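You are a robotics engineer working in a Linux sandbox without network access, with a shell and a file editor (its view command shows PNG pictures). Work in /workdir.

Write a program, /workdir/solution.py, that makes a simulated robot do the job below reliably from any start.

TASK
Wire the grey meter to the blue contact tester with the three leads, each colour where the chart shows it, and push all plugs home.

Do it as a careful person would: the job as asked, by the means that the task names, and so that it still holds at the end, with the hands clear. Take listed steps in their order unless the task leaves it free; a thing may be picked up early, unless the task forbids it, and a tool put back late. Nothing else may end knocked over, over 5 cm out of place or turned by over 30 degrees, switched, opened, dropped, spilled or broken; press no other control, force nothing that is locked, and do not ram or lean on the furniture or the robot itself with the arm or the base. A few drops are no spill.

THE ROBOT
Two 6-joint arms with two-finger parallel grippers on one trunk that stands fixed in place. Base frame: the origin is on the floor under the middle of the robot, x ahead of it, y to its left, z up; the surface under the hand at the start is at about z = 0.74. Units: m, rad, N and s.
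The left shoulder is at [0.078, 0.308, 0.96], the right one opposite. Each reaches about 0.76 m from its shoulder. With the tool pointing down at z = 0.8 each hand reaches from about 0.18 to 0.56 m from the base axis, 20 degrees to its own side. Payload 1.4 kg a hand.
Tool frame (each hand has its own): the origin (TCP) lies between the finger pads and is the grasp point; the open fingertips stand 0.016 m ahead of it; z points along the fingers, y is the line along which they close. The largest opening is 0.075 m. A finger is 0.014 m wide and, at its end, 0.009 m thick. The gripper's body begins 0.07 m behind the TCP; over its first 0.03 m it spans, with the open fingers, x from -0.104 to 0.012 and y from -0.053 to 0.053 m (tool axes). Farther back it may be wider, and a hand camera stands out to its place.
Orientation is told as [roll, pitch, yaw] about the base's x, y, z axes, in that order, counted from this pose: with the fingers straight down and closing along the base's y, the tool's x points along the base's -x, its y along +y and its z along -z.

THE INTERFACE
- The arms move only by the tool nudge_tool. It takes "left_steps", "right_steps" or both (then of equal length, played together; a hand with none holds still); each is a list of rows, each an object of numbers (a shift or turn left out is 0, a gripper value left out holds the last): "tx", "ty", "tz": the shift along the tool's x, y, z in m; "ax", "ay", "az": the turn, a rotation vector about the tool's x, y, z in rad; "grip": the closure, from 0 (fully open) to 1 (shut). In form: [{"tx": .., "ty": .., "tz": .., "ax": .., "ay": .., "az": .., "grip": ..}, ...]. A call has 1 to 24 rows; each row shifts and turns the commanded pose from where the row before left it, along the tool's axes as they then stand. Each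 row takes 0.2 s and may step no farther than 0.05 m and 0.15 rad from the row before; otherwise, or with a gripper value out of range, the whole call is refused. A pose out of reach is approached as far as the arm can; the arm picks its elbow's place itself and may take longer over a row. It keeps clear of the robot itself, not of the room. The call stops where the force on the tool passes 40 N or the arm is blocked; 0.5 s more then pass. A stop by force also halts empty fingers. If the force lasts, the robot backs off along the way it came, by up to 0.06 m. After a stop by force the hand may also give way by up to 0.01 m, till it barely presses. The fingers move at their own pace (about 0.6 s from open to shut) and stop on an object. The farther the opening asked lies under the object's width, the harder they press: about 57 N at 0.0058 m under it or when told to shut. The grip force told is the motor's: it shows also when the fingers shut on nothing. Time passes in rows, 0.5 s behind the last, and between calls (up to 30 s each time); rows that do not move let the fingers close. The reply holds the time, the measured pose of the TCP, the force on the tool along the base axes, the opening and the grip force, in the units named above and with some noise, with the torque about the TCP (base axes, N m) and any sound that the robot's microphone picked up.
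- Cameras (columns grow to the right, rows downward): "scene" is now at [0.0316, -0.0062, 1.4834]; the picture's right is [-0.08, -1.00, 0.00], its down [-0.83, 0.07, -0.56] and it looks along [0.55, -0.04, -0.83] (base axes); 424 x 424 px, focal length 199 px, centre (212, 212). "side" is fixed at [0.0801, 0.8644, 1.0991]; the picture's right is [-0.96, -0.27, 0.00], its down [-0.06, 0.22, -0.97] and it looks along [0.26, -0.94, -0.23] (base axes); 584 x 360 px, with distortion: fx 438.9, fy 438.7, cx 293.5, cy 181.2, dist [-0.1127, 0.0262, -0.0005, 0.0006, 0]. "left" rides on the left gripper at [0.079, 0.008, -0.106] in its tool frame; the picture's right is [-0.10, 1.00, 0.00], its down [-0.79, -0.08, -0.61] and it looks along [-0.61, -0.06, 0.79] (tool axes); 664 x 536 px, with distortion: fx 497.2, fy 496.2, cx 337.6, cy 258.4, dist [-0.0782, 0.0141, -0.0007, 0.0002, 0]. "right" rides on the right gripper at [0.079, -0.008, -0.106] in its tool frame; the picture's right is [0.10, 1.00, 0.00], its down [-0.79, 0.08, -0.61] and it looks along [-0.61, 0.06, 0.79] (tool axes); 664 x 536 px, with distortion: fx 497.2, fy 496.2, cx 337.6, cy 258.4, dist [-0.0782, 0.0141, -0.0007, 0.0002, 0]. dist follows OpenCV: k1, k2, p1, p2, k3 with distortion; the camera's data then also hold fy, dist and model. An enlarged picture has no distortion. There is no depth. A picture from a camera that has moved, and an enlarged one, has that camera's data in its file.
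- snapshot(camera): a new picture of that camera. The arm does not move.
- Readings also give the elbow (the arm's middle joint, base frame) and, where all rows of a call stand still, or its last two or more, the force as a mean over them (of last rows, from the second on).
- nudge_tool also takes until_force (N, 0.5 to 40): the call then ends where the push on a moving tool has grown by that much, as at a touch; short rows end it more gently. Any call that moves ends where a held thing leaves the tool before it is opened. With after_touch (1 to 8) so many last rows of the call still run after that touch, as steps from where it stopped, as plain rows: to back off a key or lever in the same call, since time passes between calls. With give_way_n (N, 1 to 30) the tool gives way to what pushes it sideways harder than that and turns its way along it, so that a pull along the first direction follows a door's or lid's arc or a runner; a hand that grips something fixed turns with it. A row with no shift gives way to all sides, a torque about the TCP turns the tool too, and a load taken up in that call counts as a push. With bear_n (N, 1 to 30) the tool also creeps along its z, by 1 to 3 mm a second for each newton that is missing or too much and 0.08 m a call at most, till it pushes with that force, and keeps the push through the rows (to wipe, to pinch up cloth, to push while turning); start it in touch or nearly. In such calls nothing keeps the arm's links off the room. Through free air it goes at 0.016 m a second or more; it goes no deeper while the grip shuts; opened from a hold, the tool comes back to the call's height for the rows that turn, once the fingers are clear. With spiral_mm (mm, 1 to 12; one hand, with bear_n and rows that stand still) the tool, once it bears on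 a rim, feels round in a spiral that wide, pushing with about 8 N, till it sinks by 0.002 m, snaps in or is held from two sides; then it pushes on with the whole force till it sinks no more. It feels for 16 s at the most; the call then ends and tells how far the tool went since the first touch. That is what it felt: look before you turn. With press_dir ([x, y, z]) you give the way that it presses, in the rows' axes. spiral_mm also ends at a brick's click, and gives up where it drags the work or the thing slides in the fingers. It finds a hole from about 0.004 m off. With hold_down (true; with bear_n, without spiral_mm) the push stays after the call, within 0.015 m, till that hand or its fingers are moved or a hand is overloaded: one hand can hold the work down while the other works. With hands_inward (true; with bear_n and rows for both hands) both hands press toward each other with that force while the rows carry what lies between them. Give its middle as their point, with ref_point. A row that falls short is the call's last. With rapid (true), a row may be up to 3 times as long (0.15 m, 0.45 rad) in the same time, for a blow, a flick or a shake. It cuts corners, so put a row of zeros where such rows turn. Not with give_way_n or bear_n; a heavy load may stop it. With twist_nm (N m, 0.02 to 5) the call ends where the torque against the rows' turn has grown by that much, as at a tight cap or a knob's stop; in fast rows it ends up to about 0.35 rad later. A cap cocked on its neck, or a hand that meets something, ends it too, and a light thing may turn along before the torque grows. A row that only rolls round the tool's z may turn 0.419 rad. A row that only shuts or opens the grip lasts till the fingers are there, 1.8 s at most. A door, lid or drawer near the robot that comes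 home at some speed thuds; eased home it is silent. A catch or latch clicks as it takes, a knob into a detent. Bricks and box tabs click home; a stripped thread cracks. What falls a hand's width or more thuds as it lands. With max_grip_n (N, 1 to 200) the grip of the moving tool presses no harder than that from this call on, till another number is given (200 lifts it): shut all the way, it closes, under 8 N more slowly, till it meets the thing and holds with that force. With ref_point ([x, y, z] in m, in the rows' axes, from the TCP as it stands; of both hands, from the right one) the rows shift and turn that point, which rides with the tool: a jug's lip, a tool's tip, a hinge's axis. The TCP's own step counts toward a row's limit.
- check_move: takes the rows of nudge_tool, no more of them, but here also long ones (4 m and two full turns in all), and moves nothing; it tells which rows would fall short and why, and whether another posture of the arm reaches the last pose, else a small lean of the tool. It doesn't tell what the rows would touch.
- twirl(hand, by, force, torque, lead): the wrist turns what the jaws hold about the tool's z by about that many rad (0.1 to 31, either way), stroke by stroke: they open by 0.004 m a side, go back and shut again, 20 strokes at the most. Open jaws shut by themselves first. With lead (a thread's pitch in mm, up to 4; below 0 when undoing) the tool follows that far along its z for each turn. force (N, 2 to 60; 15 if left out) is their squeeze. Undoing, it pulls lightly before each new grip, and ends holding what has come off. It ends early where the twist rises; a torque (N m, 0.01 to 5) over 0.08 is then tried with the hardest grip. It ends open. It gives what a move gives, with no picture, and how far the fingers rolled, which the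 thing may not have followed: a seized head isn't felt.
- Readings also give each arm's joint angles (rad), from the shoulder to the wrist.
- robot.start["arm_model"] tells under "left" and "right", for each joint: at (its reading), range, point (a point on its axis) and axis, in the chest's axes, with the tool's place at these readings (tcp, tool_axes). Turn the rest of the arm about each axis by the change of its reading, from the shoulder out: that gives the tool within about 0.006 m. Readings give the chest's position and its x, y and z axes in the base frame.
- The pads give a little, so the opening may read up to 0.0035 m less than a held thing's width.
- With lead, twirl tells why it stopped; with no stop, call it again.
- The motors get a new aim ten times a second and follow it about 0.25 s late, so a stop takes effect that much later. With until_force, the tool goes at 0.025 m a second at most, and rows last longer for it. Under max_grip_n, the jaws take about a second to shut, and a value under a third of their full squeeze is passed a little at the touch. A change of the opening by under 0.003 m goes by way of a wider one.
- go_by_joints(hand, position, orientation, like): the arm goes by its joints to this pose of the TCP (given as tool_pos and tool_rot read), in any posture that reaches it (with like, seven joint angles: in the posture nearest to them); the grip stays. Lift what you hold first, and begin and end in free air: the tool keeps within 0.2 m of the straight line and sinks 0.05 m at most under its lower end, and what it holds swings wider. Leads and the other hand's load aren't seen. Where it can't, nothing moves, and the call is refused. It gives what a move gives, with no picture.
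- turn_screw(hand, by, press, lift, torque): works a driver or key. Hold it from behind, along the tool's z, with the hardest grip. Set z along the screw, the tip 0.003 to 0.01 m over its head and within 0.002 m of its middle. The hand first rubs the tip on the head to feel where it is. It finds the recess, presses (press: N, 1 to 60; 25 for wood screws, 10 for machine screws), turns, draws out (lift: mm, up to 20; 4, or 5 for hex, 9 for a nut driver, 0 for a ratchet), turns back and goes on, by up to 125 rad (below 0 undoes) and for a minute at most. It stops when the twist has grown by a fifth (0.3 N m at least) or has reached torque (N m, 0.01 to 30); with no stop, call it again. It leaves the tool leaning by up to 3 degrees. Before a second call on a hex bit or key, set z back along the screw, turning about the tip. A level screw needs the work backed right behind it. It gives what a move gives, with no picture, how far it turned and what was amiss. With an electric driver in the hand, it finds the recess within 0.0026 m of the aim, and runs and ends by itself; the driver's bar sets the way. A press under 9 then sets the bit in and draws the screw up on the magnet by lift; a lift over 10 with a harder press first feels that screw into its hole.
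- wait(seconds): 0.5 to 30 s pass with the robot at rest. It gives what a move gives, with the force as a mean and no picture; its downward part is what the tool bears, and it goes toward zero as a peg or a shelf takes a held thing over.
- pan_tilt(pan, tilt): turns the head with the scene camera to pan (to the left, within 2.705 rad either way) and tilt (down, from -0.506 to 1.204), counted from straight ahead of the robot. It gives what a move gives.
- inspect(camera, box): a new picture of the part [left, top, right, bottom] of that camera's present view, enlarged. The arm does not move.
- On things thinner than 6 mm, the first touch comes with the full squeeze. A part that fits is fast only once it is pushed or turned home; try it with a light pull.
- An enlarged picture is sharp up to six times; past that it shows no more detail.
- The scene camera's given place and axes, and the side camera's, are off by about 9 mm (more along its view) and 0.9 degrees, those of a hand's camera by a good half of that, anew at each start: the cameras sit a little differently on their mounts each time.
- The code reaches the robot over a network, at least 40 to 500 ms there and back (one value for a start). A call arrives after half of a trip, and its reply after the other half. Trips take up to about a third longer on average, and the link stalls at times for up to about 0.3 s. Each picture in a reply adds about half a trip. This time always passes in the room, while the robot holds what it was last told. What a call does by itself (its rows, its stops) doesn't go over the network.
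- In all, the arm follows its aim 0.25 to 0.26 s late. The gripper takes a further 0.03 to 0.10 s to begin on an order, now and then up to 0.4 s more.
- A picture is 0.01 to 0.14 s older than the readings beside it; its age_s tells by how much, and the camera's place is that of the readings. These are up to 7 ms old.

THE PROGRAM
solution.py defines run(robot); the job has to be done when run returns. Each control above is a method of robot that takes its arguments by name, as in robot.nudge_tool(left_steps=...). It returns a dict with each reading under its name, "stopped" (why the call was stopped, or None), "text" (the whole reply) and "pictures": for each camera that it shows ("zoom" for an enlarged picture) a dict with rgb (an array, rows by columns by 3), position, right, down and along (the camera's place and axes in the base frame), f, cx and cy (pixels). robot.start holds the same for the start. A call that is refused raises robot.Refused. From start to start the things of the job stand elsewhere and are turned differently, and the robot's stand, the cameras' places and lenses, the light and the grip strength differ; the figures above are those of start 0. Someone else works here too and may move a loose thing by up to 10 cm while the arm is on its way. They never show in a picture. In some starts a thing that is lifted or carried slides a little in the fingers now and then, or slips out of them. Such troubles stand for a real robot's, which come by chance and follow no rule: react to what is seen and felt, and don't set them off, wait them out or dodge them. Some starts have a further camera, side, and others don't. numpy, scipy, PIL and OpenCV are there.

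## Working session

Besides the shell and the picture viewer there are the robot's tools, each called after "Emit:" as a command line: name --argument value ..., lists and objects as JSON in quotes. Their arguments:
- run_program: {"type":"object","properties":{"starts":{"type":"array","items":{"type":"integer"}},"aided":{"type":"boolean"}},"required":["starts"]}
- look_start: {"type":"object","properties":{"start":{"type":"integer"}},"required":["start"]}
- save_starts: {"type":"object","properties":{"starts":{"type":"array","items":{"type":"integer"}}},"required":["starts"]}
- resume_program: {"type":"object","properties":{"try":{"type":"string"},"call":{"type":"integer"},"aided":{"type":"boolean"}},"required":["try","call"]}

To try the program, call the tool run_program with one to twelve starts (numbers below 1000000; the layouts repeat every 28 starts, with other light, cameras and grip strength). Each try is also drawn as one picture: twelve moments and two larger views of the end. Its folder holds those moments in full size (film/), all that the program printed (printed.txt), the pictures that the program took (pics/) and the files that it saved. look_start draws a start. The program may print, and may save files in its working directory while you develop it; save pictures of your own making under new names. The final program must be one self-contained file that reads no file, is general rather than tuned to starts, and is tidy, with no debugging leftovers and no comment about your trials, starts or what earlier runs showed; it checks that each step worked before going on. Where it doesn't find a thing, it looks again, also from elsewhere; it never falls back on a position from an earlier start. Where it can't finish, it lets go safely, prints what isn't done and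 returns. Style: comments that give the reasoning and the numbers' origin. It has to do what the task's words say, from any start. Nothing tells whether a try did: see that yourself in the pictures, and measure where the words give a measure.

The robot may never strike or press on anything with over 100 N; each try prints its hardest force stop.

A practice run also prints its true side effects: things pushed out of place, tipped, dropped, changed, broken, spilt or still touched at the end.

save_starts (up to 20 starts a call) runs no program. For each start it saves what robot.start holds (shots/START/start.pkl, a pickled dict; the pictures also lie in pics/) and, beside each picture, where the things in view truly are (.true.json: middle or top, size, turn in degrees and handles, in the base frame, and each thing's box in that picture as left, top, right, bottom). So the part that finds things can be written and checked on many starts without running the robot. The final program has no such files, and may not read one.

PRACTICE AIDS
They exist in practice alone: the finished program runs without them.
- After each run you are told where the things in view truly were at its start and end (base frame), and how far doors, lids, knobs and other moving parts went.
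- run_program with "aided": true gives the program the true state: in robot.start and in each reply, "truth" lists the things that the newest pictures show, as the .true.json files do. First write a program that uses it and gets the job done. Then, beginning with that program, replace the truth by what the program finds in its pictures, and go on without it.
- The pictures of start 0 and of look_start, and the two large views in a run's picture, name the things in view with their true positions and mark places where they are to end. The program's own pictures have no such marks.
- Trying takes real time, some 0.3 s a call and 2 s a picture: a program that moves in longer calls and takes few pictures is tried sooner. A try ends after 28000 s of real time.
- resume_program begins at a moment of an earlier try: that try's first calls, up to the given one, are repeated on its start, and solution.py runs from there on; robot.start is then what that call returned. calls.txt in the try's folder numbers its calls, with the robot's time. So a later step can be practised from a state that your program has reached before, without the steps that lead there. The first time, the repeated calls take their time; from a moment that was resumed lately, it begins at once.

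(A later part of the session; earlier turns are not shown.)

```bash
cd /workdir && cat src/50_arm.py src/55_room.py
```

```text
# ---------------------------------------------------------------- the arms

WIDEST = 75 * MM
# The corner of a fingertip on the camera's side, in the tool frame, and how far its highest point in
# a picture lies outside the pad. With a leaning tool this corner is the hand's lowest point.
TIP, TIP_OUTSIDE = np.array([6.5, 0, 14.5]) * MM, 1.8 * MM
# N m per rad, from the joints' give under a known push. The wrist is soft: 10 N turn it by 9 degrees.
STIFFNESS = np.array([350, 250, 350, 13, 13.5, 12])


SNAG = 9                              # N: twice what a free lead and the joints' friction show, half of what moves a box


class Trouble(Exception):
    """A step did not work."""


class Caught(Trouble):
    """A lead is caught on the hand or on what it holds."""


class Chain:
    """An arm's joints, from robot.start["arm_model"]: one upright axis, three parallel ones that work in
    an upright plane, and two that meet in the wrist's centre in that plane."""

    JOINTS = [0, 1, 3, 4, 5, 6]       # the third of the seven readings belongs to no joint

    def __init__(self, start, side):
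        model = start["arm_model"][side]
        chest = pose(np.array(start["chest axes"]).T, start["chest position"])
        self.at, self.limits, points, axes = (np.array(model[key])[self.JOINTS]
                                              for key in ("at", "range", "point", "axis"))
        self.points, self.axes = apply(chest, points), unit(axes @ chest[:3, :3].T)
        self.tool = chest @ pose(Rotation.from_matrix(np.array(model["tool_axes"]).T).as_matrix(),
                                 model["tcp"])
        wrist = self.points[5] + self.axes[5] * (self.axes[5] @ (self.points[4] - self.points[5]))
        self.wrist = apply(inverse(self.tool), wrist)
        self.lengths = np.linalg.norm(np.diff([*self.points[1:4], wrist], axis=0), axis=1)
        # The two arms are mirror images: some of their axes point the other way.
        across = np.cross(UP, wrist - self.points[0])
        usual = [UP, across, across, across, np.cross(across, wrist - self.points[3]), self.tool[:3, 2]]
        self.signs, self.zero = np.sign((self.axes * usual).sum(1)), 0.0
        self.zero = self.at - self.solve([self.tool])[0][0]

    def forward(self, angles):
        """The tool's pose, and a point and the direction of each axis."""
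        frame, points, axes = np.eye(4), [], []
        for point, axis, angle in zip(self.points, self.axes, angles - self.at):
            points.append(apply(frame, point))
            axes.append(frame[:3, :3] @ axis)
            rotation = turn(axis * angle)
            frame = frame @ pose(rotation, point - rotation @ point)
        return frame @ self.tool, np.array(points), np.array(axes)

    def solve(self, tools):
        """For each pose: the joint angles, the least room (rad) to a joint's end, which is below 0 out of
        reach, and points along the arm from the elbow to the wrist."""
        def dot(a, b):
            return (a * b).sum(-1)
        tools, (upper, fore, last) = np.asarray(tools), self.lengths
        wrist = tools[:, :3, :3] @ self.wrist + tools[:, :3, 3]
        out = unit((wrist - self.points[0]) * [1, 1, 0])
        side = np.cross(UP, out)
        lateral = dot(tools[:, :3, 2], side)
        down = unit(tools[:, :3, 2] - lateral[:, None] * side)
        ahead, offset = np.cross(down, side), self.points[1] - self.points[0]
        shoulder, knuckle = self.points[0] + out * np.hypot(*offset[:2]) + UP * offset[2], wrist - last * down
        span = np.linalg.norm(knuckle - shoulder, axis=1)
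        bend = np.arccos(np.clip((span ** 2 - upper ** 2 - fore ** 2) / (2 * upper * fore), -1, 1))
        rise = np.arctan2((knuckle - shoulder)[:, 2], dot(knuckle - shoulder, out)) \
            + np.arctan2(fore * np.sin(bend), upper + fore * np.cos(bend))
        angles = self.zero + self.signs * np.c_[
            np.arctan2(out[:, 1], out[:, 0]), -rise, bend, rise - bend - np.arctan2(dot(down, out), -down[:, 2]),
            -np.arcsin(np.clip(lateral, -1, 1)),
            np.arctan2(dot(ahead, tools[:, :3, 1]), -dot(ahead, tools[:, :3, 0]))]
        angles = (angles + np.pi) % (2 * np.pi) - np.pi
        room = np.minimum(angles - self.limits[:, 0], self.limits[:, 1] - angles).min(1)
        elbow = shoulder + upper * (out * np.cos(rise)[:, None] + UP * np.sin(rise)[:, None])
        links = np.stack([*np.linspace(elbow, knuckle, 5), wrist], 1)
        # Near full stretch the elbow's angle says little: count 2 mm of spare length as 0.01 rad.
        return angles, np.minimum(room, (upper + fore - span) / 0.2), links


class Hand:
    """One arm. Poses that go in and out are true ones, as far as pictures have corrected the motors'
    readings (tilt, offset) and the camera's place on the gripper (mount)."""

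    def __init__(self, robot, side):
        self.robot, self.side = robot, side
        self.chain = Chain(robot.start, side)
        self.tilt, self.offset, self.levelled = np.eye(3), np.zeros(3), False
        self.snapped = False          # whether a plug was heard to snap home since this was last cleared
        self.note(robot.start)
        self.aim = self.read
        self.mount = inverse(self.read) @ View(robot.start["pictures"][side]).frame
        self.mount_known = False
        self.shut = False
        self.held = None              # the pose of a held plug in the tool frame
        self.taken = None             # the same, as it was when the fingers shut

    def note(self, reply):
        rotation = Rotation.from_euler("xyz", reply[self.side + "_tool_rot"]).as_matrix()
        self.read = pose(rotation @ leaning(0), reply[self.side + "_tool_pos"])
        self.opening = reply[self.side + "_opening"]
        self.force = np.array(reply[self.side + "_ft_force"])
        self.snapped |= "snap" in str(reply.get("heard"))

    @property
    def pose(self):
        return pose(self.tilt @ self.read[:3, :3], self.read[:3, 3] - self.offset)

    def as_read(self, true):
        read = np.array(true)
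        read[..., :3, :3] = self.tilt.T @ read[..., :3, :3]
        read[..., :3, 3] += self.offset
        return read

    def level_on(self, seen, face):
        """Correct the readings by a box's face, which this hand has seen at one frame and which is at the other."""
        fix, tool = face[:3, :3] @ seen[:3, :3].T, self.pose[:3, 3]
        self.offset = self.offset + tool + fix @ (seen[:3, 3] - tool) - face[:3, 3]
        self.tilt, self.levelled = fix @ self.tilt, True

    def send(self, rows, limit=None):
        guard = {} if limit is None else {"until_force": limit}
        for first in range(0, len(rows), 24):
            try:
                reply = self.robot.nudge_tool(**{self.side + "_steps": rows[first:first + 24]}, **guard)
            except self.robot.Refused as refusal:
                self.aim = self.read
                raise Trouble(f"the {self.side} arm refused a move ({refusal})") from refusal
            self.note(reply)
            if reply["stopped"] or "out of reach" in reply["text"]:
                self.aim = self.read  # the robot now aims at where the tool stands
                trace("STOP", reply["stopped"], self.force)
                if "as was asked" in str(reply["stopped"]):
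                    raise Caught(f"something holds the {self.side} hand")
                raise Trouble(f"the {self.side} arm was stopped ({reply['stopped'] or 'out of reach'})")

    def steer(self, aims, step, limit=None):
        """Lead the aim through these aims in straight legs, by rows of at most this step; with a limit (N),
        slowly and only until the push has grown by that much."""
        rows, start = [], self.aim
        for aim in aims:
            swing, way = turn_of(start[:3, :3].T @ aim[:3, :3]), aim[:3, 3] - start[:3, 3]
            count = int(max(np.linalg.norm(way) / step, np.linalg.norm(swing) / min(8 * step, 0.14))) + 1
            for i in range(count):
                along = (start[:3, :3] @ turn(swing * i / count)).T @ way
                rows.append(dict(zip(("tx", "ty", "tz", "ax", "ay", "az"),
                                     map(float, np.r_[along, swing] / count))))
            start = aim
        self.send(rows, limit)
        self.aim = start

    def move(self, *poses, step=15 * MM, limit=None):
        aims, stops = self.as_read(poses), []
        while True:
            try:
                self.steer(aims, step, limit)
                break
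            except Caught:
                # The joints' friction may pass the limit too, but not twice at the same place.
                if len(stops) > 2 or any(distance(stop, self.read) < 15 * MM for stop in stops):
                    raise
                stops.append(self.read)
                aims = aims[np.argmin([distance(aim, self.read) for aim in aims]):]
        # In free air the tool rests up to 10 mm off its aim. If more, either something holds the hand
        # or the robot has held the aim back.
        for last in (False, True):
            RES.append(eul(inverse(self.aim) @ self.read))
            if distance(self.aim, self.read) < (20 if last else 12) * MM:
                return
            trace("OFF", eul(inverse(self.aim) @ self.read), self.force)
            if np.linalg.norm(self.force) > 6:
                self.steer([self.read], step)
                raise Caught(f"something holds the {self.side} hand")
            self.aim = self.read
            if last:
                raise Trouble(f"the {self.side} arm did not get where it was sent")
            self.steer(self.as_read(poses[-1:]), step, limit)

    def nudge(self, way):
        """Shift the aim along the base axes, keeping whatever lead it has on the tool."""
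        self.steer([shift(*way) @ self.aim], 5 * MM)

    def settle(self, target, within, limit=None):
        """Joint friction leaves the tool some millimetres off its aim: work that off, unless it touches."""
        self.steer([shift(*(self.aim - self.read)[:3, 3]) @ self.as_read(target)], 10 * MM, limit)
        for _ in range(6):
            miss = target[:3, 3] - self.pose[:3, 3]
            if np.linalg.norm(miss) < within or np.linalg.norm(self.force) > 9:
                break
            self.nudge(0.7 * np.clip(miss, -4 * MM, 4 * MM))

    def lower(self, target, spare=0.5 * MM, beyond=2.5 * MM):
        """Feel for the table, which should lie this far under the hand at the target, down to so much beyond.
        Then rise by the spare; from something higher, such as a lead, just clear of it or to the target.
        Returns how much higher than expected the hand touched."""
        touch = shift(z=-spare) @ target
        self.settle(shift(z=15 * MM) @ touch, 2 * MM)
        with contextlib.suppress(Caught):
            self.settle(shift(z=3.5 * MM) @ touch, 0.7 * MM, SNAG)
        free = min(self.force[2], 2)
        for _ in range(22):
            miss = touch[:3, 3] - self.pose[:3, 3]
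            if miss[2] > beyond or self.force[2] > free + 5:
                break
            self.nudge([*0.5 * miss[:2], -MM])
        high = self.pose[2, 3] - touch[2, 3]
        self.nudge(0.5 * MM * UP)
        if spare - max(high, 0) > MM:
            self.settle(shift(z=min(high, 0)) @ target, 0.7 * MM)
        return high

    def press(self, target, point, force, lead):
        """Aim so that the tool stands at the target while this point of it pushes with this force: each
        joint is sent ahead by as much as it gives under its share of the load."""
        aim = self.as_read(target)
        angles = self.chain.solve([aim])[0][0]
        tool, points, axes = self.chain.forward(angles)
        ahead = self.chain.forward(angles + np.cross(axes, point - points) @ force / STIFFNESS)[0]
        self.steer([shift(*lead) @ ahead @ inverse(tool) @ aim], 4 * MM)

    def grip(self, opening):
        self.shut = opening < 2 * CABLE
        if self.shut or abs(opening - self.opening) > 3 * MM:         # a smaller change goes by a wider opening
            with contextlib.suppress(Trouble):                        # the opening tells what came of it
                self.send([{"grip": float(1 - opening / WIDEST)}])

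    def look(self, at=None):
        """A picture of the hand's camera; enlarged to the points at, if these are given."""
        if at is None:
            reply = self.robot.snapshot(camera=self.side)
        else:
            box = View(self.robot.start["pictures"][self.side], self.pose @ self.mount).box_round(at)
            reply = self.robot.inspect(camera=self.side, box=box)
        picture = reply["pictures"][self.side if at is None else "zoom"]
        if self.side + "_tool_pos" in reply:
            self.note(reply)
        return View(picture, self.pose @ self.mount)

    def find_mount(self, view):
        """The camera sits up to a centimetre off its given place: the fingertips in its picture tell."""
        tips = None if self.mount_known else self.tips_seen(view)
        if tips is not None:
            self.mount, self.mount_known = shift(*(TIP - tips)) @ self.mount, True

    def tips_seen(self, view):
        """Where the picture puts the middle between the fingertips, in the tool frame; None if they do
        not stand out. The fingers are dark wedges that point to the top of the picture."""
        light = view.rgb.max(2)
        smooth = np.log(cv2.blur(light, (3, 3)) + 5)
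        y, x = np.mgrid[-14:15, -14:15]
        wedge, clear = (y > 2) & (np.abs(x) < 2 + y / 6), (np.hypot(x, y) > 5) & (y < np.abs(x) - 9)
        score = cv2.erode(smooth, clear.astype(np.uint8), borderType=cv2.BORDER_REPLICATE) \
            - cv2.dilate(smooth, wedge.astype(np.uint8), borderType=cv2.BORDER_REPLICATE)
        half, tips = self.opening / 2 + TIP_OUTSIDE, []
        for u, v in view.pixels(apply(self.pose, TIP + [[0, -half, 0], [0, half, 0]])).astype(int):
            found = peaks(score[v - 55:v + 56, u - 55:u + 56], 0.25, 1, 1)     # 55 px are 15 mm
            if not found:
                return None
            u, v = u + found[0][1] - 55, v + found[0][0] - 55
            fine = cv2.resize(light[v - 10:v + 11, u - 8:u + 9], None, fx=4, fy=4,
                              interpolation=cv2.INTER_CUBIC)
            rows, columns = np.nonzero(fine < (np.median(fine[:16]) + np.percentile(fine, 5)) / 2)
            if len(rows) == 0:
                return None
            top = [columns[rows < rows.min() + 5].mean() + 0.5, rows.min()]
            tips.append(np.array(top) / 4 - 0.5 + [u - 8, v - 10])
        rays = view.rays(tips) @ self.pose[:3, :3]
        rays /= np.linalg.norm(rays[:, [0, 2]], axis=1, keepdims=True)
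        left, right = self.mount[:3, 3] + rays * 2 * half / (rays[1, 1] - rays[0, 1])
        return (left + right) / 2 if np.abs(right - left)[[0, 2]].max() < 1.5 * MM else None


# ---------------------------------------------------------------- the room

def skin(*spans):
    """Points about 12 mm apart on a cuboid whose spans are given in mm."""
    lines = [np.linspace(low, high, int((high - low) / 12) + 2) for low, high in spans]
    points = np.array(list(itertools.product(*lines)))
    return points[np.any((points == points.min(0)) | (points == points.max(0)), axis=1)] * MM


# The hand in the tool frame, from the robot's description, from pictures and from where it touches. A
# finger widens in steps toward its root; its y counts from its pad.
FINGER_STEPS = [((-7, 7), (0, 9), (8.3, 14.5)), ((-34.5, 7), (0, 15), (-12.8, 8.3)),
                ((-57.4, 9), (0, 24), (-35, -12.8)), ((-94, 12), (0, 28), (-70, -35))]
LEDGE = np.array([[x, 0, -12.8] for x in range(-55, -35, 2)]) * MM      # passes close over the tester's edge
FINGER = np.vstack([skin(*spans) for spans in FINGER_STEPS] + [LEDGE])
PALM = np.vstack([skin((-104, 12), (-53, 53), (-100, -70)), skin((-77, -11), (-33, 33), (-200, -100)),
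                  skin((-11, 70), (-15, 15), (-135, -105)), skin((70, 102), (-25, 25), (-131, -99))])
ARM_RADII = np.array([60, 50, 45, 45, 45, 45]) * MM       # elbow, along the forearm, wrist
PLUG = cuboid((REAR - TAIL, PIN), (-FLAT, FLAT), (-FLAT, FLAT))


def hand_points(opening):
    finger = FINGER + [0, opening / 2, 0]
    return np.vstack([finger, finger * [1, -1, 1], PALM])


def arm_screens(hand):
    """The corners of the parts of an arm that may hide the table: the upper arm and each step of the fingers."""
    elbow, ball = hand.chain.solve([hand.read])[2][0, 0], cuboid(*[(-50 * MM, 50 * MM)] * 3)
    fingers = [(cuboid(*spans) * MM + [0, hand.opening / 2, 0]) * [1, side, 1]
               for spans in FINGER_STEPS for side in (1, -1)]
    return [np.vstack([ball + hand.chain.points[0] + 0.08 * UP, ball + elbow]), *apply(hand.pose, fingers)]


def outside(points, frame, spans):
    """How far points lie outside a cuboid (at least); below 0 inside it."""
    local, (low, high) = apply(inverse(frame), points), np.transpose(spans)
    x, y, z = np.moveaxis(np.maximum(low - local, local - high), -1, 0)
    return np.maximum(np.maximum(x, y), z)


class Room:
    """What stands where, as far as it is known, and how the arms can move in it."""

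    def __init__(self, hands):
        foot = ((-0.05, 0.05), (-0.05, 0.05), (0.85, 1.0))    # what each arm stands on
        self.stand = [(np.eye(4), PLATE)] + [(shift(*hand.chain.points[0][:2]), foot) for hand in hands]
        self.boxes, self.faces = {}, {}
        self.middle = None            # on the table between the boxes' fronts, x toward the chart
        self.wall = None
        self.front = None             # the table's front edge, along the middle's x
        self.seated = set()           # the jobs that are done
        self.rolls = {}               # for each job: by how much its plug goes in rolled about its pin

    def socket(self, job):
        return self.boxes[job.box] @ pose(turn([self.rolls.get(job, 0), 0, 0]), [0, SOCKET_Y[job.socket], 0])

    def on_table(self, points):
        """The table is 0.79 m wide, and ends just behind the boxes."""
        depth, width = apply(inverse(self.middle), points)[..., 0], apply(inverse(self.wall), points)[..., 1]
        return (depth > self.front + 8 * MM) & (depth < 0.16) & (width > 3 * MM) & (width < 0.79)

    def screens(self, hands):
        """The corners of things that hide the table behind them."""
        return [corners for hand in hands for corners in arm_screens(hand)] \
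            + [box_corners(name, frame, 3 * MM) for name, frame in self.boxes.items()] \
            + [apply(self.socket(job), PLUG * 1.4) for job in self.seated] \
            + [apply(frame, cuboid(*(np.array(spans) + [-10 * MM, 10 * MM]))) for frame, spans in self.stand]

    def obstacles(self):
        """(frame, spans) of everything that the arms have to keep off, except the table."""
        wide, high = (-2, 2), (-1, 2)
        found = self.stand + [(self.wall, (wide, (-1, 0), high)), (self.middle, ((0.18, 1), wide, high))]
        found += [(frame, box_spans(name)) for name, frame in self.boxes.items()]
        found += [(self.socket(job), ((REAR - TAIL, 0), (-FLAT, FLAT), (-FLAT, FLAT))) for job in self.seated]
        return found

    def gaps(self, points):
        return np.min([outside(points, *obstacle) for obstacle in self.obstacles()], axis=0)

    def in_sight(self, eye, point):
        return self.gaps(np.linspace(point, eye, 60)[:-6]).min() > 5 * MM

    def margins(self, hand, poses, opening, held=None):
        """For each pose: the room in the joints (rad), the gap (m) between arm and obstacles, and the
        arm's height over the table."""
        def placed(frames):
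            return points @ frames[:, :3, :3].transpose(0, 2, 1) + frames[:, None, :3, 3]
        poses, points = np.asarray(poses), hand_points(opening)
        if held is not None:
            points = np.vstack([points, apply(held, PLUG)])
        _, room, links = hand.chain.solve(hand.as_read(poses))
        # The robot keeps off its plate by its own readings, so the hand must be clear as read too.
        gap = np.min([self.gaps(placed(poses)).min(1), (self.gaps(links) - ARM_RADII).min(1),
                      outside(placed(hand.as_read(poses)), np.eye(4), PLATE).min(1) + 2 * MM], axis=0)
        return room, gap, placed(poses)[..., 2].min(1) - TABLE

    def strain(self, hand, poses, opening, least=5 * MM):
        """0 where the arm can take all these poses with ease, up to 2 where it just can, else infinite."""
        if hand.chain.solve(hand.as_read(poses))[1].min() < 0.03:
            return np.inf
        room, gap, _ = (margin.min() for margin in self.margins(hand, poses, opening))
        return np.inf if gap < least else max(1 - room / 0.2, 0) + max(1 - gap / (25 * MM), 0)

    def easiest(self, hand, stations, least):
        """The stations that the hand can take, the easiest first; among equals the earlier."""
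        strains = [self.strain(hand, [station], hand.opening, least) + 0.02 * i for i, station in enumerate(stations)]
        return [stations[i] for i in np.argsort(strains) if strains[i] < np.inf]

    def lookouts(self, hand, point, heading):
        """Poses in which the hand's camera shows this point of the table in the middle of the half of its
        picture that the fingers leave free. That is 66 degrees down when the fingers hang straight."""
        stations = []
        for swing, height, lean in itertools.product(np.array([0, 25, -25, 50, -50, 90, -90, 140, -140]) * DEG,
                                                     (0.075, 0.135), np.array([20, 0, 35]) * DEG):
            eye = leaning(lean) @ hand.mount[:3, 3]
            back = (height + eye[2]) / np.tan(66 * DEG - lean) + eye[0]
            station = level(point, heading + swing) @ pose(leaning(lean), [-back, 0, height])
            if self.in_sight((station @ hand.mount)[:3, 3], point):
                stations.append(station)
        return self.easiest(hand, stations, 12 * MM)

    def way(self, hand, goal):
        """Legs of poses from the hand to the goal: straight up, across by the joints and straight down,
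        at the lowest height that keeps 30 mm off everything, or as far off as the two ends are."""
        def over(end):                # drawn in by 50 mm where the arm would be at full stretch
            top = shift(z=max(height - end[2, 3], 0)) @ end
            stretched = height > end[2, 3] and hand.chain.solve(hand.as_read([top]))[1][0] < 0.01
            return shift(*stretched * 50 * MM * unit((hand.chain.points[0] - top[:3, 3]) * [1, 1, 0])) @ top
        best = (-np.inf, None)
        for height in TABLE + np.array([0, 0.07, 0.11, 0.15, 0.2, 0.26, 0.33]):
            tops = [over(hand.pose), over(goal)]
            angles = hand.chain.solve(hand.as_read(tops))[0]
            count = int(max(distance(*tops) / 0.03, np.ptp(angles, axis=0).max() / 0.1)) + 2
            across = np.array([hand.chain.forward(step)[0] for step in np.linspace(*angles, count)])
            across[:, :3, :3], across[:, :3, 3] = hand.tilt @ across[:, :3, :3], across[:, :3, 3] - hand.offset
            poses = [*np.linspace(hand.pose, tops[0], 6), *across, *np.linspace(tops[1], goal, 6)]
            room, gap, heights = self.margins(hand, poses, hand.opening, hand.held)
            spare = min(gap.min() - min(gap[0], gap[-1], 30 * MM), heights[6:-6].min() - 30 * MM)
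            if room.min() > min(room[0], 0) - 0.001 and spare > best[0]:
                best = spare, [[tops[0]], across[1:], [goal]], gap.min() - min(gap[0], gap[-1], 3 * MM)
                if spare > -MM:
                    break
        if best[1] is None or best[2] < -MM:
            raise Trouble(f"no free way for the {hand.side} arm")
        return best[1]

    def travel(self, hand, goal):
        """Each leg is a call of its own, because the arm cuts corners within a call."""
        for leg, step in zip(self.way(hand, goal), (25 * MM, 45 * MM, 20 * MM)):
            if len(leg) > 1 or distance(leg[0], hand.pose) > 8 * MM:
                hand.move(*leg, step=step, limit=None if hand.held is None else SNAG)
```

```bash
cd /workdir && sed -n 1,400p src/60_job.py
```

```text
# ---------------------------------------------------------------- grasps

Job = collections.namedtuple("Job", "colour box socket")
Loose = collections.namedtuple("Loose", "score colour frame ground")      # what looks like a plug, and where seen
# kind: "plug" if the plug can go into its socket as it is taken, "carry" if it must be laid somewhere else
# first, "drag" if only its lead can be taken, "push" if it stands in its socket. thing: the frame of the plug or
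# of that piece of lead. grasp: the tool in that frame once the fingers are shut. skew: by how much the hand comes
# down turned from that.
Plan = collections.namedtuple("Plan", "cost kind hand thing grasp skew opening")
NO_PLAN = Plan(np.inf, *[None] * 6)

OPENING = 22 * MM                     # 4 mm to spare on each side of a plug, and clear of the next socket
ENTERED = 3 * MM - PIN                # with the body's front nearer the face than this, the pin is in its hole
GRIP_DEPTH = FLAT - 1.5 * MM          # fingertips that touch the table show 1.5 mm over it
HOLDING = (10.5 * MM, 13.8 * MM)      # a plug held by its flats reads 12 mm


def tip_height(tool):
    return apply(tool, [TIP, TIP * [-1, 1, 1]])[:, 2].min()


def grasp_at(lean, back, depth=GRIP_DEPTH):
    """The tool in a plug's frame, so far behind the body's front, with its tips this deep under the axis."""
    return pose(leaning(lean), [-back, 0, -depth - tip_height(pose(leaning(lean)))])


def overhang(grasp, box):
    """How far the fingers stand out ahead of the plug's body, under the height of this box's top."""
    points = apply(grasp, FINGER)
    return points[points[:, 2] < BOX_TOP[box] + 1.6 * MM, 0].max()


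def plugging_grasps(box, clear=2.7 * MM, bite=7.5 * MM):
    """(drawback, grasp) for plugging in, with the fingers this clear of the face when the plug is home, as far
    as the pads' bite on its body allows. The fingers are wide, so the hand has to lean; by more than 45 degrees,
    the camera would lie on the table. Where the plate is in the camera's way, a hand at 16 to 18 degrees passes
    over both the plate and the low tester, but sets the pin in only part of the way."""
    for drawback, lean in [(0, 45)] if box == "meter" else [(0, 40), (0.15, 45), (0.3, 35), (1.5, 17), (2, 16)]:
        grasp = grasp_at(lean * DEG, 0)
        pads = apply(grasp, TIP * [-1, 1, 1])[0]
        yield drawback, shift(-min(overhang(grasp, box) + clear, BODY - bite + pads)) @ grasp


def carrying_grasps(back, depth):
    """Grasps from either end that only serve to move a plug, with the pads this far behind its front."""
    for lean, way in itertools.product(np.array([15, 0, 30, 45, -8]) * DEG, (0, np.pi)):
        yield level([-back, 0, 0], way) @ grasp_at(lean, TIP[2] * np.sin(lean), depth)


def skewed(grasp, skew):
    """The grasp turned about the place where the pads meet the plug. Shutting turns the plug to them."""
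    pads = apply(grasp, [0, 0, 10 * MM]) * [1, 1, 0]
    return level(pads, skew) @ shift(*-pads) @ grasp


def under_fingers(grasp):
    """Which places along a plug lie where the fingers come down; leaning fingers take more room."""
    return np.abs(ALONG - apply(grasp, TIP * [0, 0, 1])[0]) < (10 + 14 * abs(grasp[0, 2])) * MM


def way_out(over, grasp):
    """How far to slide a gripped plug along itself so that a lead that lies over it slips off its pin, or ends
    80 mm behind its front. Lifted at once, the plug would take that lead along."""
    places, pads = ALONG[over > 0.5], apply(grasp, TIP * [0, 0, 1])[0]
    if not len(places):
        return 0.0
    nearest = places[np.abs(places - pads).argmin()]
    return nearest + 80 * MM if nearest < pads else nearest - PIN - 12 * MM


AHEAD = pose(leaning(0))              # turns a tool's frame so that its x points ahead


def cost_of(option):
    return option[0]


def above(frame, *heights):
    return [shift(z=height * MM) @ frame for height in heights]


def around(plug, margin):
    return apply(plug, cuboid((REAR - TAIL - margin, margin), (-FLAT - margin, FLAT + margin), (-FLAT, FLAT)))


# ---------------------------------------------------------------- the job

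class Wiring:
    ROUNDS = 36                       # six plugs, and plenty to spare for moving them and trying again

    def __init__(self, robot):
        self.robot = robot
        hands = [Hand(robot, side) for side in ("left", "right")]
        self.room = Room(hands)
        # The head starts facing the work. An arm that stands behind it neither reaches the work nor hides it,
        # and may have a wall close by: it stays where it is.
        self.hands = [hand for hand in hands
                      if abs(bearing_of(hand.chain.points[0]) - robot.start["head pan, tilt"][0]) < 100 * DEG]
        self.jobs = []
        self.begun = []                   # the jobs whose plug stands in its socket but has not snapped home
        self.head_error = np.zeros(3)     # where the head sees the boxes, less where the hands do
        self.shifted = set()              # the boxes that the head has found moved, until a hand has seen them
        self.ground = None                # the table as the head saw it last
        self.loose = []                   # what looks like a plug on the table
        self.searched = []                # points of the table at which a hand has looked in vain
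        self.setbacks = []                # (frame, kind, cost): what has not worked at a plug that lay there
        self.taken_at = None              # where the hand stood when it shut on the plug that it holds

    def open_jobs(self):
        return [job for job in self.jobs if job not in self.room.seated and job not in self.begun]

    # ------------------------------------------------------------ getting to know the room

    def park(self, but=None, style=0):
        """Raise the hands out of the head's view, with their cameras turned inward. They swing inward only,
        since a wall may stand close beside the robot. The other styles hide other parts of the view."""
        swing, radius, height, lean, roll = ((15, 0.25, 1.45, 95, 90), (0, 0.31, 1.38, 75, 90), (10, 0.31, 1.3, 75, 45))[style]
        for hand in self.hands:
            inward = -np.sign(hand.chain.points[0][1])
            goal = level([*hand.chain.points[0][:2], height], inward * swing * DEG) \
                @ pose(leaning(lean * DEG) @ turn([0, 0, inward * roll * DEG]), [radius, 0, 0])
            if hand is but or np.abs(hand.pose - goal).max() < 0.1:
                continue
            if self.room.wall is None:
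                ends = hand.chain.solve([hand.read, goal])[0]
                hand.move(*[hand.chain.forward(angles)[0] for angles in np.linspace(*ends, 13)[1:]], step=45 * MM)
            else:
                self.room.travel(hand, goal)

    def find_boxes(self):
        """The boxes, the wall and the chart, as the head sees them. True once all are known."""
        room = self.room
        whole = View(self.robot.snapshot(camera="scene")["pictures"]["scene"])
        # Both the tester and the chart's panel are blue; thrown onto the table the tester is the nearer.
        patches = [whole.on_plane(patch[0], UP * SOCKET_Z, UP) for patch in blue_patches(whole.rgb)]
        if not patches:
            return False
        near = min(patches, key=np.linalg.norm)
        view = enlarged(self.robot, apply(level(near, bearing_of(near)),
                                          cuboid((-0.25, 0.1), (-0.3, 0.4), (-0.045, 0))))
        room.boxes = boxes_in(view, near)
        if len(room.boxes) < 2:
            return False
        meter, tester = room.boxes["meter"], room.boxes["tester"]
        middle = level([*(meter + tester)[:2, 3] / 2, TABLE], heading_of(meter + tester))
        patch, _ = view.flatten(grid(middle, 0, np.arange(-0.14, -0.03, 0.005), 1, np.arange(-0.2, 0.2, 0.005)))
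        wall = wall_in(view, middle, np.median(patch, axis=(0, 1)))
        room.wall = middle @ shift(y=-0.7) if wall is None else wall
        room.middle = level(middle[:3, 3], heading_of(room.wall))
        room.front = front_in(view, room.middle)
        if not self.jobs:
            frame = room.middle @ shift(0.2)                  # the chart hangs just behind the boxes
            chart = chart_in(enlarged(self.robot, apply(frame, cuboid((0, 0), (-0.35, 0.35), (0.15, 0.45)))), frame)
            self.jobs = [Job(colour, box, socket) for colour, sockets in (chart or {}).items()
                         for box, socket in zip(("meter", "tester"), sockets)]
        return bool(self.jobs)

    def study_face(self, hand, name):
        """Look at a bare face from close by. This levels the hand and keeps the face's pattern. Returns where
        the hand's readings put the face, less where the head does; None if the hand does not get there."""
        room, box = self.room, self.room.boxes[name]
        stations = room.easiest(hand, [
            box @ level([0, side, 0], swing * DEG) @ pose(leaning(lean * DEG), [-back, 0, height])
            for lean, back, height in ((35, 0.11, 0.11), (25, 0.11, 0.14), (15, 0.06, 0.11))
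            for swing in (0, 15, -15, 30, -30) for side in (0, 0.04, -0.04)], 20 * MM)
        if not stations:
            return None
        for station in stations[:3]:
            room.travel(hand, station)
            if not hand.mount_known:
                hand.find_mount(hand.look())
            view = hand.look(apply(box, cuboid((0, 0), (-0.14, 0.14), (-0.06, 0.05))))
            for _, frame, pixels in socket_rows(view, box[:3, 3], 0.17):
                frame = fit_rings(view, frame, pixels) if face_name(view, frame) == name else None
                if frame is not None:
                    room.faces.setdefault(name, Face(view, frame))
                    hand.level_on(frame, box)
                    return hand.offset * [1, 1, 0]
        raise Trouble(f"the {hand.side} hand does not see the {name}'s sockets")

    def get_ready(self):
        """Find the boxes, read the chart, and level each hand on the box on its side. Where only one arm
        reaches the boxes, it studies both."""
        room = self.room
        for hand in self.hands:
            hand.find_mount(View(self.robot.start["pictures"][hand.side]))
        pan, tilt = self.robot.start["head pan, tilt"]
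        for style, aside in ((0, 0), (1, 0.15), (2, -0.15), (0, 0.6), (0, -0.6), (1, 0)):
            try:
                self.park(style=style)
                if aside or room.boxes:
                    self.robot.pan_tilt(pan=pan + aside, tilt=tilt)
                for hand in self.hands:
                    if not hand.mount_known:
                        hand.find_mount(hand.look())
                if not self.find_boxes():
                    continue
                errors = []
                for name, hands in (("meter", self.hands), ("tester", self.hands[::-1])):
                    for hand in hands:
                        error = self.study_face(hand, name)
                        if error is not None:
                            errors.append(error)
                            self.park()
                            break
                # The head's error is much the same for both boxes, unless one was moved meanwhile.
                if len(errors) == 2 and np.linalg.norm(errors[0] - errors[1]) < 35 * MM:
                    self.head_error = -np.mean(errors, axis=0)
                    fix = shift(*-self.head_error)
                    room.wall, room.middle = fix @ room.wall, fix @ room.middle
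                    room.boxes = {name: fix @ frame for name, frame in room.boxes.items()}
                    for hand in self.able():
                        hand.offset = hand.offset + self.head_error
                    return True
            except Trouble as trouble:
                print(f"Looking again: {trouble}.")
        return False

    def survey(self):
        """Check that the boxes are still in place, see which sockets hold their plugs, and find the loose ones."""
        room = self.room
        self.park()
        view = enlarged(self.robot, apply(room.middle, cuboid((-0.28, 0.14), (-0.47, 0.47), (0, 0))))
        view.frame = shift(*-self.head_error) @ view.frame
        faces = {name: room.faces[name].search(view, frame) for name, frame in room.boxes.items()}
        for name, seen in faces.items():
            if seen is not None:
                place = view.on_plane(view.pixels(seen[:3, 3]), UP * SOCKET_Z, UP)
                if np.linalg.norm(place - room.boxes[name][:3, 3]) > 15 * MM:
                    trace("MOVED", name, eul(room.boxes[name]), eul(level(place, heading_of(seen))))
                    room.boxes[name] = level(place, heading_of(seen))
                    self.shifted.add(name)
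        self.ground = Ground(view, (room.middle @ shift(-0.05))[:3, 3], 0.5, room, self.hands)
        self.begun = []
        for job in [job for job in self.jobs if faces[job.box] is not None]:
            # A plug in its socket shows with 0.85 or more, an empty socket with 0.2 at most.
            share = plug_shows(view, faces[job.box] @ shift(y=SOCKET_Y[job.socket]), job.colour, self.ground.table)
            trace("seated", tuple(job), share)
            if job in room.seated and share < 0.3:
                print(f"The {job.colour} plug is no longer in the {job.box}.")
                room.seated.remove(job)
            elif job not in room.seated and share > 0.7:
                self.begun.append(job)
        for job in self.open_jobs():
            self.choose_roll(job)
        self.loose = []
        self.note_plugs(self.ground)
        trace("loose", [(colour, round(score, 2), *eul(f)[[0, 1, 5]].round().tolist()) for score, colour, f, _ in self.loose])

    def note_plugs(self, ground):
        """Add what a picture shows of the colours that are still wanted, except where a hand saw nothing."""
        for colour in sorted({job.colour for job in self.open_jobs()}):
            for score, plug in ground.plugs(colour):
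                if score > 0.6 and self.setback(plug, "absent", 10 * MM) < 2 and not any(
                        other.colour == colour and distance(plug, other.frame) < 35 * MM for other in self.loose):
                    self.loose.append(Loose(float(score), colour, plug, ground))

    def missing(self):
        """The colours of which fewer plugs are plain to see than are still wanted."""
        return list(collections.Counter(job.colour for job in self.open_jobs())
                    - collections.Counter(plug.colour for plug in self.loose if plug.score > 0.68))

    def setback(self, plug, kind, within=30 * MM):
        return sum(cost for frame, other, cost in self.setbacks if other == kind and distance(plug, frame) < within)

    # ------------------------------------------------------------ planning

    def able(self):
        return [hand for hand in self.hands if hand.levelled]

    def plugging_poses(self, job, grasp):
        socket, deepest = self.room.socket(job), max(overhang(grasp, job.box) + 2.7 * MM, 0)
        return [socket @ shift(-back, 0, up) @ grasp for back, up in ((deepest, 0), (30 * MM, 0), (35 * MM, 40 * MM))]

    def plugging_strain(self, hand, job, grasp):
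        return self.room.strain(hand, self.plugging_poses(job, grasp), OPENING, 1.5 * MM)

    def choose_roll(self, job):
        """The pin is round, so the hand may roll away from a box that stands close beside the socket. It should
        have 8 mm to spare on either side."""
        best = (np.inf, 0.0)
        for roll in np.array([0, 12, -12, 24, -24]) * DEG:
            self.room.rolls[job] = roll
            for hand, (drawback, grasp) in itertools.product(self.able(), plugging_grasps(job.box)):
                cost = drawback + abs(roll) / (12 * DEG)
                if cost + 0.8 < best[0]:                              # the face alone makes a strain of 0.8
                    poses = [shift(*side * self.room.boxes[job.box][:3, 1]) @ frame
                             for frame in self.plugging_poses(job, grasp) for side in (-8 * MM, 8 * MM)]
                    lack = max(-self.room.margins(hand, poses, OPENING)[1].min(), 0)
                    best = min(best, (cost + self.plugging_strain(hand, job, grasp) + min(lack / (2 * MM), 4), roll))
        self.room.rolls[job] = best[1]

    def picking(self, kind, hand, thing, grasp, cost):
        """The best plan to take a lying thing into this grasp. Up to a skew of 40 degrees the fingers turn a
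        plug to its flats; with more they may hold it by its corners, which still does to carry it."""
        best = NO_PLAN
        for degrees in sorted(range(-40, 41, 10) if kind == "plug" else range(-60, 61, 10), key=abs):
            least, skew = cost + abs(degrees) / 12, degrees * DEG
            if least < best.cost:
                opening = OPENING + 16 * MM * abs(np.tan(skew))       # a skewed plug takes more room
                strain = self.room.strain(hand, above(thing @ skewed(grasp, skew), 0, 25, 50), opening)
                best = min(best, Plan(least + strain, kind, hand, thing, grasp, skew, opening), key=cost_of)
        return best

    def dragging(self, colour, piece, ground, hands, cost):
        """The best plan to take this piece of lead. A lead that crosses there covers a seventh of the patch."""
        cost += 25 * ground.litter(piece, (-15, 15), (-11, 11), colour) \
            + sum(12 * ground.litter(piece, (-15, 15), sides) for sides in ((11, 22), (-22, -11)))
        return min((self.picking("drag", hand, piece, grasp, cost)
                    for hand in hands for grasp in carrying_grasps(0, CABLE - 0.3 * MM)), key=cost_of)

    def plan(self, job, plug, ground, hands, kinds):
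        """The best way to get at a plug for this job; None if there is none. The fixed costs (5.5 and 8) stand
        for the further steps and risks of carrying and dragging. Other leads must not come between the fingers:
        one that lies over the plug (for 4 mm of its length or more) is left before or behind them, and over
        one that runs beside it (for more than 12 mm) they shut 4.5 mm higher. Such grasps only do for carrying."""
        best, (over, beside) = NO_PLAN, ground.leads_at(plug, job.colour)
        for hand, (drawback, grasp) in itertools.product(hands if "plug" in kinds else [], plugging_grasps(job.box)):
            zone = under_fingers(grasp)
            cost = drawback + self.setback(plug, "plug") + 2 * over[zone].sum() + max(beside[zone].sum() - 12, 0) / 2
            if cost < best.cost:
                cost += self.plugging_strain(hand, job, grasp)
                best = min(best, self.picking("plug", hand, plug, grasp, cost), key=cost_of)
        depth = GRIP_DEPTH - 4.5 * MM * (beside[(ALONG > REAR - TAIL) & (ALONG < 5 * MM)].sum() > 4)
        for back, drawback in ((BODY / 2, 0), (3 * MM, 0.7), (BODY - 3 * MM, 0.7)) if "carry" in kinds else ():
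            for hand, grasp in itertools.product(hands, carrying_grasps(back, depth)):
                # A hand that faces away from the boxes can lay the plug down in few places.
                away = (plug @ grasp @ AHEAD)[:3, 0] @ self.room.middle[:3, 0] < 0
                cost = 5.5 + drawback + 1.5 * away + self.setback(plug, "carry") + over[under_fingers(grasp)].sum()
                if cost < best.cost:
                    best = min(best, self.picking("carry", hand, plug, grasp, cost), key=cost_of)
        for i, piece in enumerate(ground.lead(job.colour, plug) if "drag" in kinds else []):
            cost = 8 + self.setback(plug, "drag") + 0.1 * i
            if i >= 2 and cost < best.cost:
                best = min(best, self.dragging(job.colour, piece, ground, hands, cost), key=cost_of)
        return best if best.cost < np.inf else None

    def pushing(self, job, hands):
        """The best plan to push home a plug that stands in its socket: from so far back that the fingers stay
        5 mm clear of the face, by its tail if need be."""
        socket = self.room.socket(job)
        return min((Plan(drawback + self.plugging_strain(hand, job, grasp), "push", hand, socket, grasp, 0.0, OPENING)
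                    for hand in hands for drawback, grasp in plugging_grasps(job.box, 5 * MM, -TAIL)), key=cost_of)

    def choose(self, plugs, kinds=("plug", "carry", "drag")):
        """(job, plug, plan) to go on with: a plug that is plain to see, easy to take and clear of other
        leads, and of these one near the middle, where the leads of seated plugs will come to hang. Each
        end of a lead goes to the nearer box, so that no lead is looped."""
        options = []
        for score, colour, plug, ground in plugs:
            job = min((job for job in self.open_jobs() if job.colour == colour),
                      key=lambda job: distance(plug, self.room.boxes[job.box]))
            if min(self.plugging_strain(hand, job, grasp)
                   for hand in self.able() for _, grasp in plugging_grasps(job.box)) == np.inf:
                continue
            plan = self.plan(job, plug, ground, self.able(), kinds)
            if plan is not None:
                aside = abs((inverse(self.room.middle) @ plug)[1, 3])
                options.append((8 * max(0.75 - score, 0) + 0.1 * plan.cost + 4 * aside
                                + 2 * self.setback(plug, "absent", 10 * MM), job, plug, plan))
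        return min(options, key=cost_of)[1:] if options else None

    def best_place(self, job, places):
        """Of these (cost, plug's frame, poses that the hand must take for it, hand), the last pose for the
        place from which the plug is best taken up again, or else comes nearest to its socket. None if the hand
        reaches none."""
        best = (np.inf, None)
        for cost, spot, poses, hand in sorted(places, key=cost_of):
            if cost < best[0] and self.room.gaps(apply(spot, PLUG)).min() > 20 * MM:
                cost += self.room.strain(hand, poses, OPENING)
                if cost < best[0]:
                    plan = self.plan(job, spot, self.ground, self.able(), ("plug",))
                    cost += 12 + 20 * distance(spot, self.room.socket(job)) if plan is None else plan.cost
                    cost += 3 * (not self.room.in_sight(self.ground.eye, apply(spot, [REAR, 0, 0])))
                    best = min(best, (cost, poses[-1]), key=cost_of)
        return best[1]

    # ------------------------------------------------------------ picking and laying down

    def look_down(self, hand, point, heading):
        stations = self.room.lookouts(hand, point, heading)
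        if not stations:
            raise Trouble(f"the {hand.side} hand cannot look there")
        self.room.travel(hand, stations[0])

    def see_plug(self, hand, colour, plug, reach, swing):
        """The pose of the lying plug that the hand's camera shows near this one, and the ground round it."""
        view = hand.look(around(plug, reach))
        ground = Ground(view, apply(plug, [-BODY / 2, 0, 0]), reach + 70 * MM, self.room, [hand])
        seen = lying_plug(view, ground, colour, plug, reach, swing)
        if seen is None:
            raise Trouble(f"the hand's camera does not show the {colour} plug")
        return seen, ground

    def search(self, everywhere):
        """Look with the hands for the plugs that the head misses: where the plate or a box hides the table from
        it, or else everywhere. Returns what to go on with, if anything."""
        room, wanted = self.room, self.missing()
        points = grid(shift(z=FLAT) @ room.middle, 0, np.arange(-0.24, 0.13, 0.04), 1, np.arange(-0.5, 0.5, 0.04))
        points = points[room.on_table(points) & (room.gaps(points + 0.07 * UP) > 8 * MM)]
```

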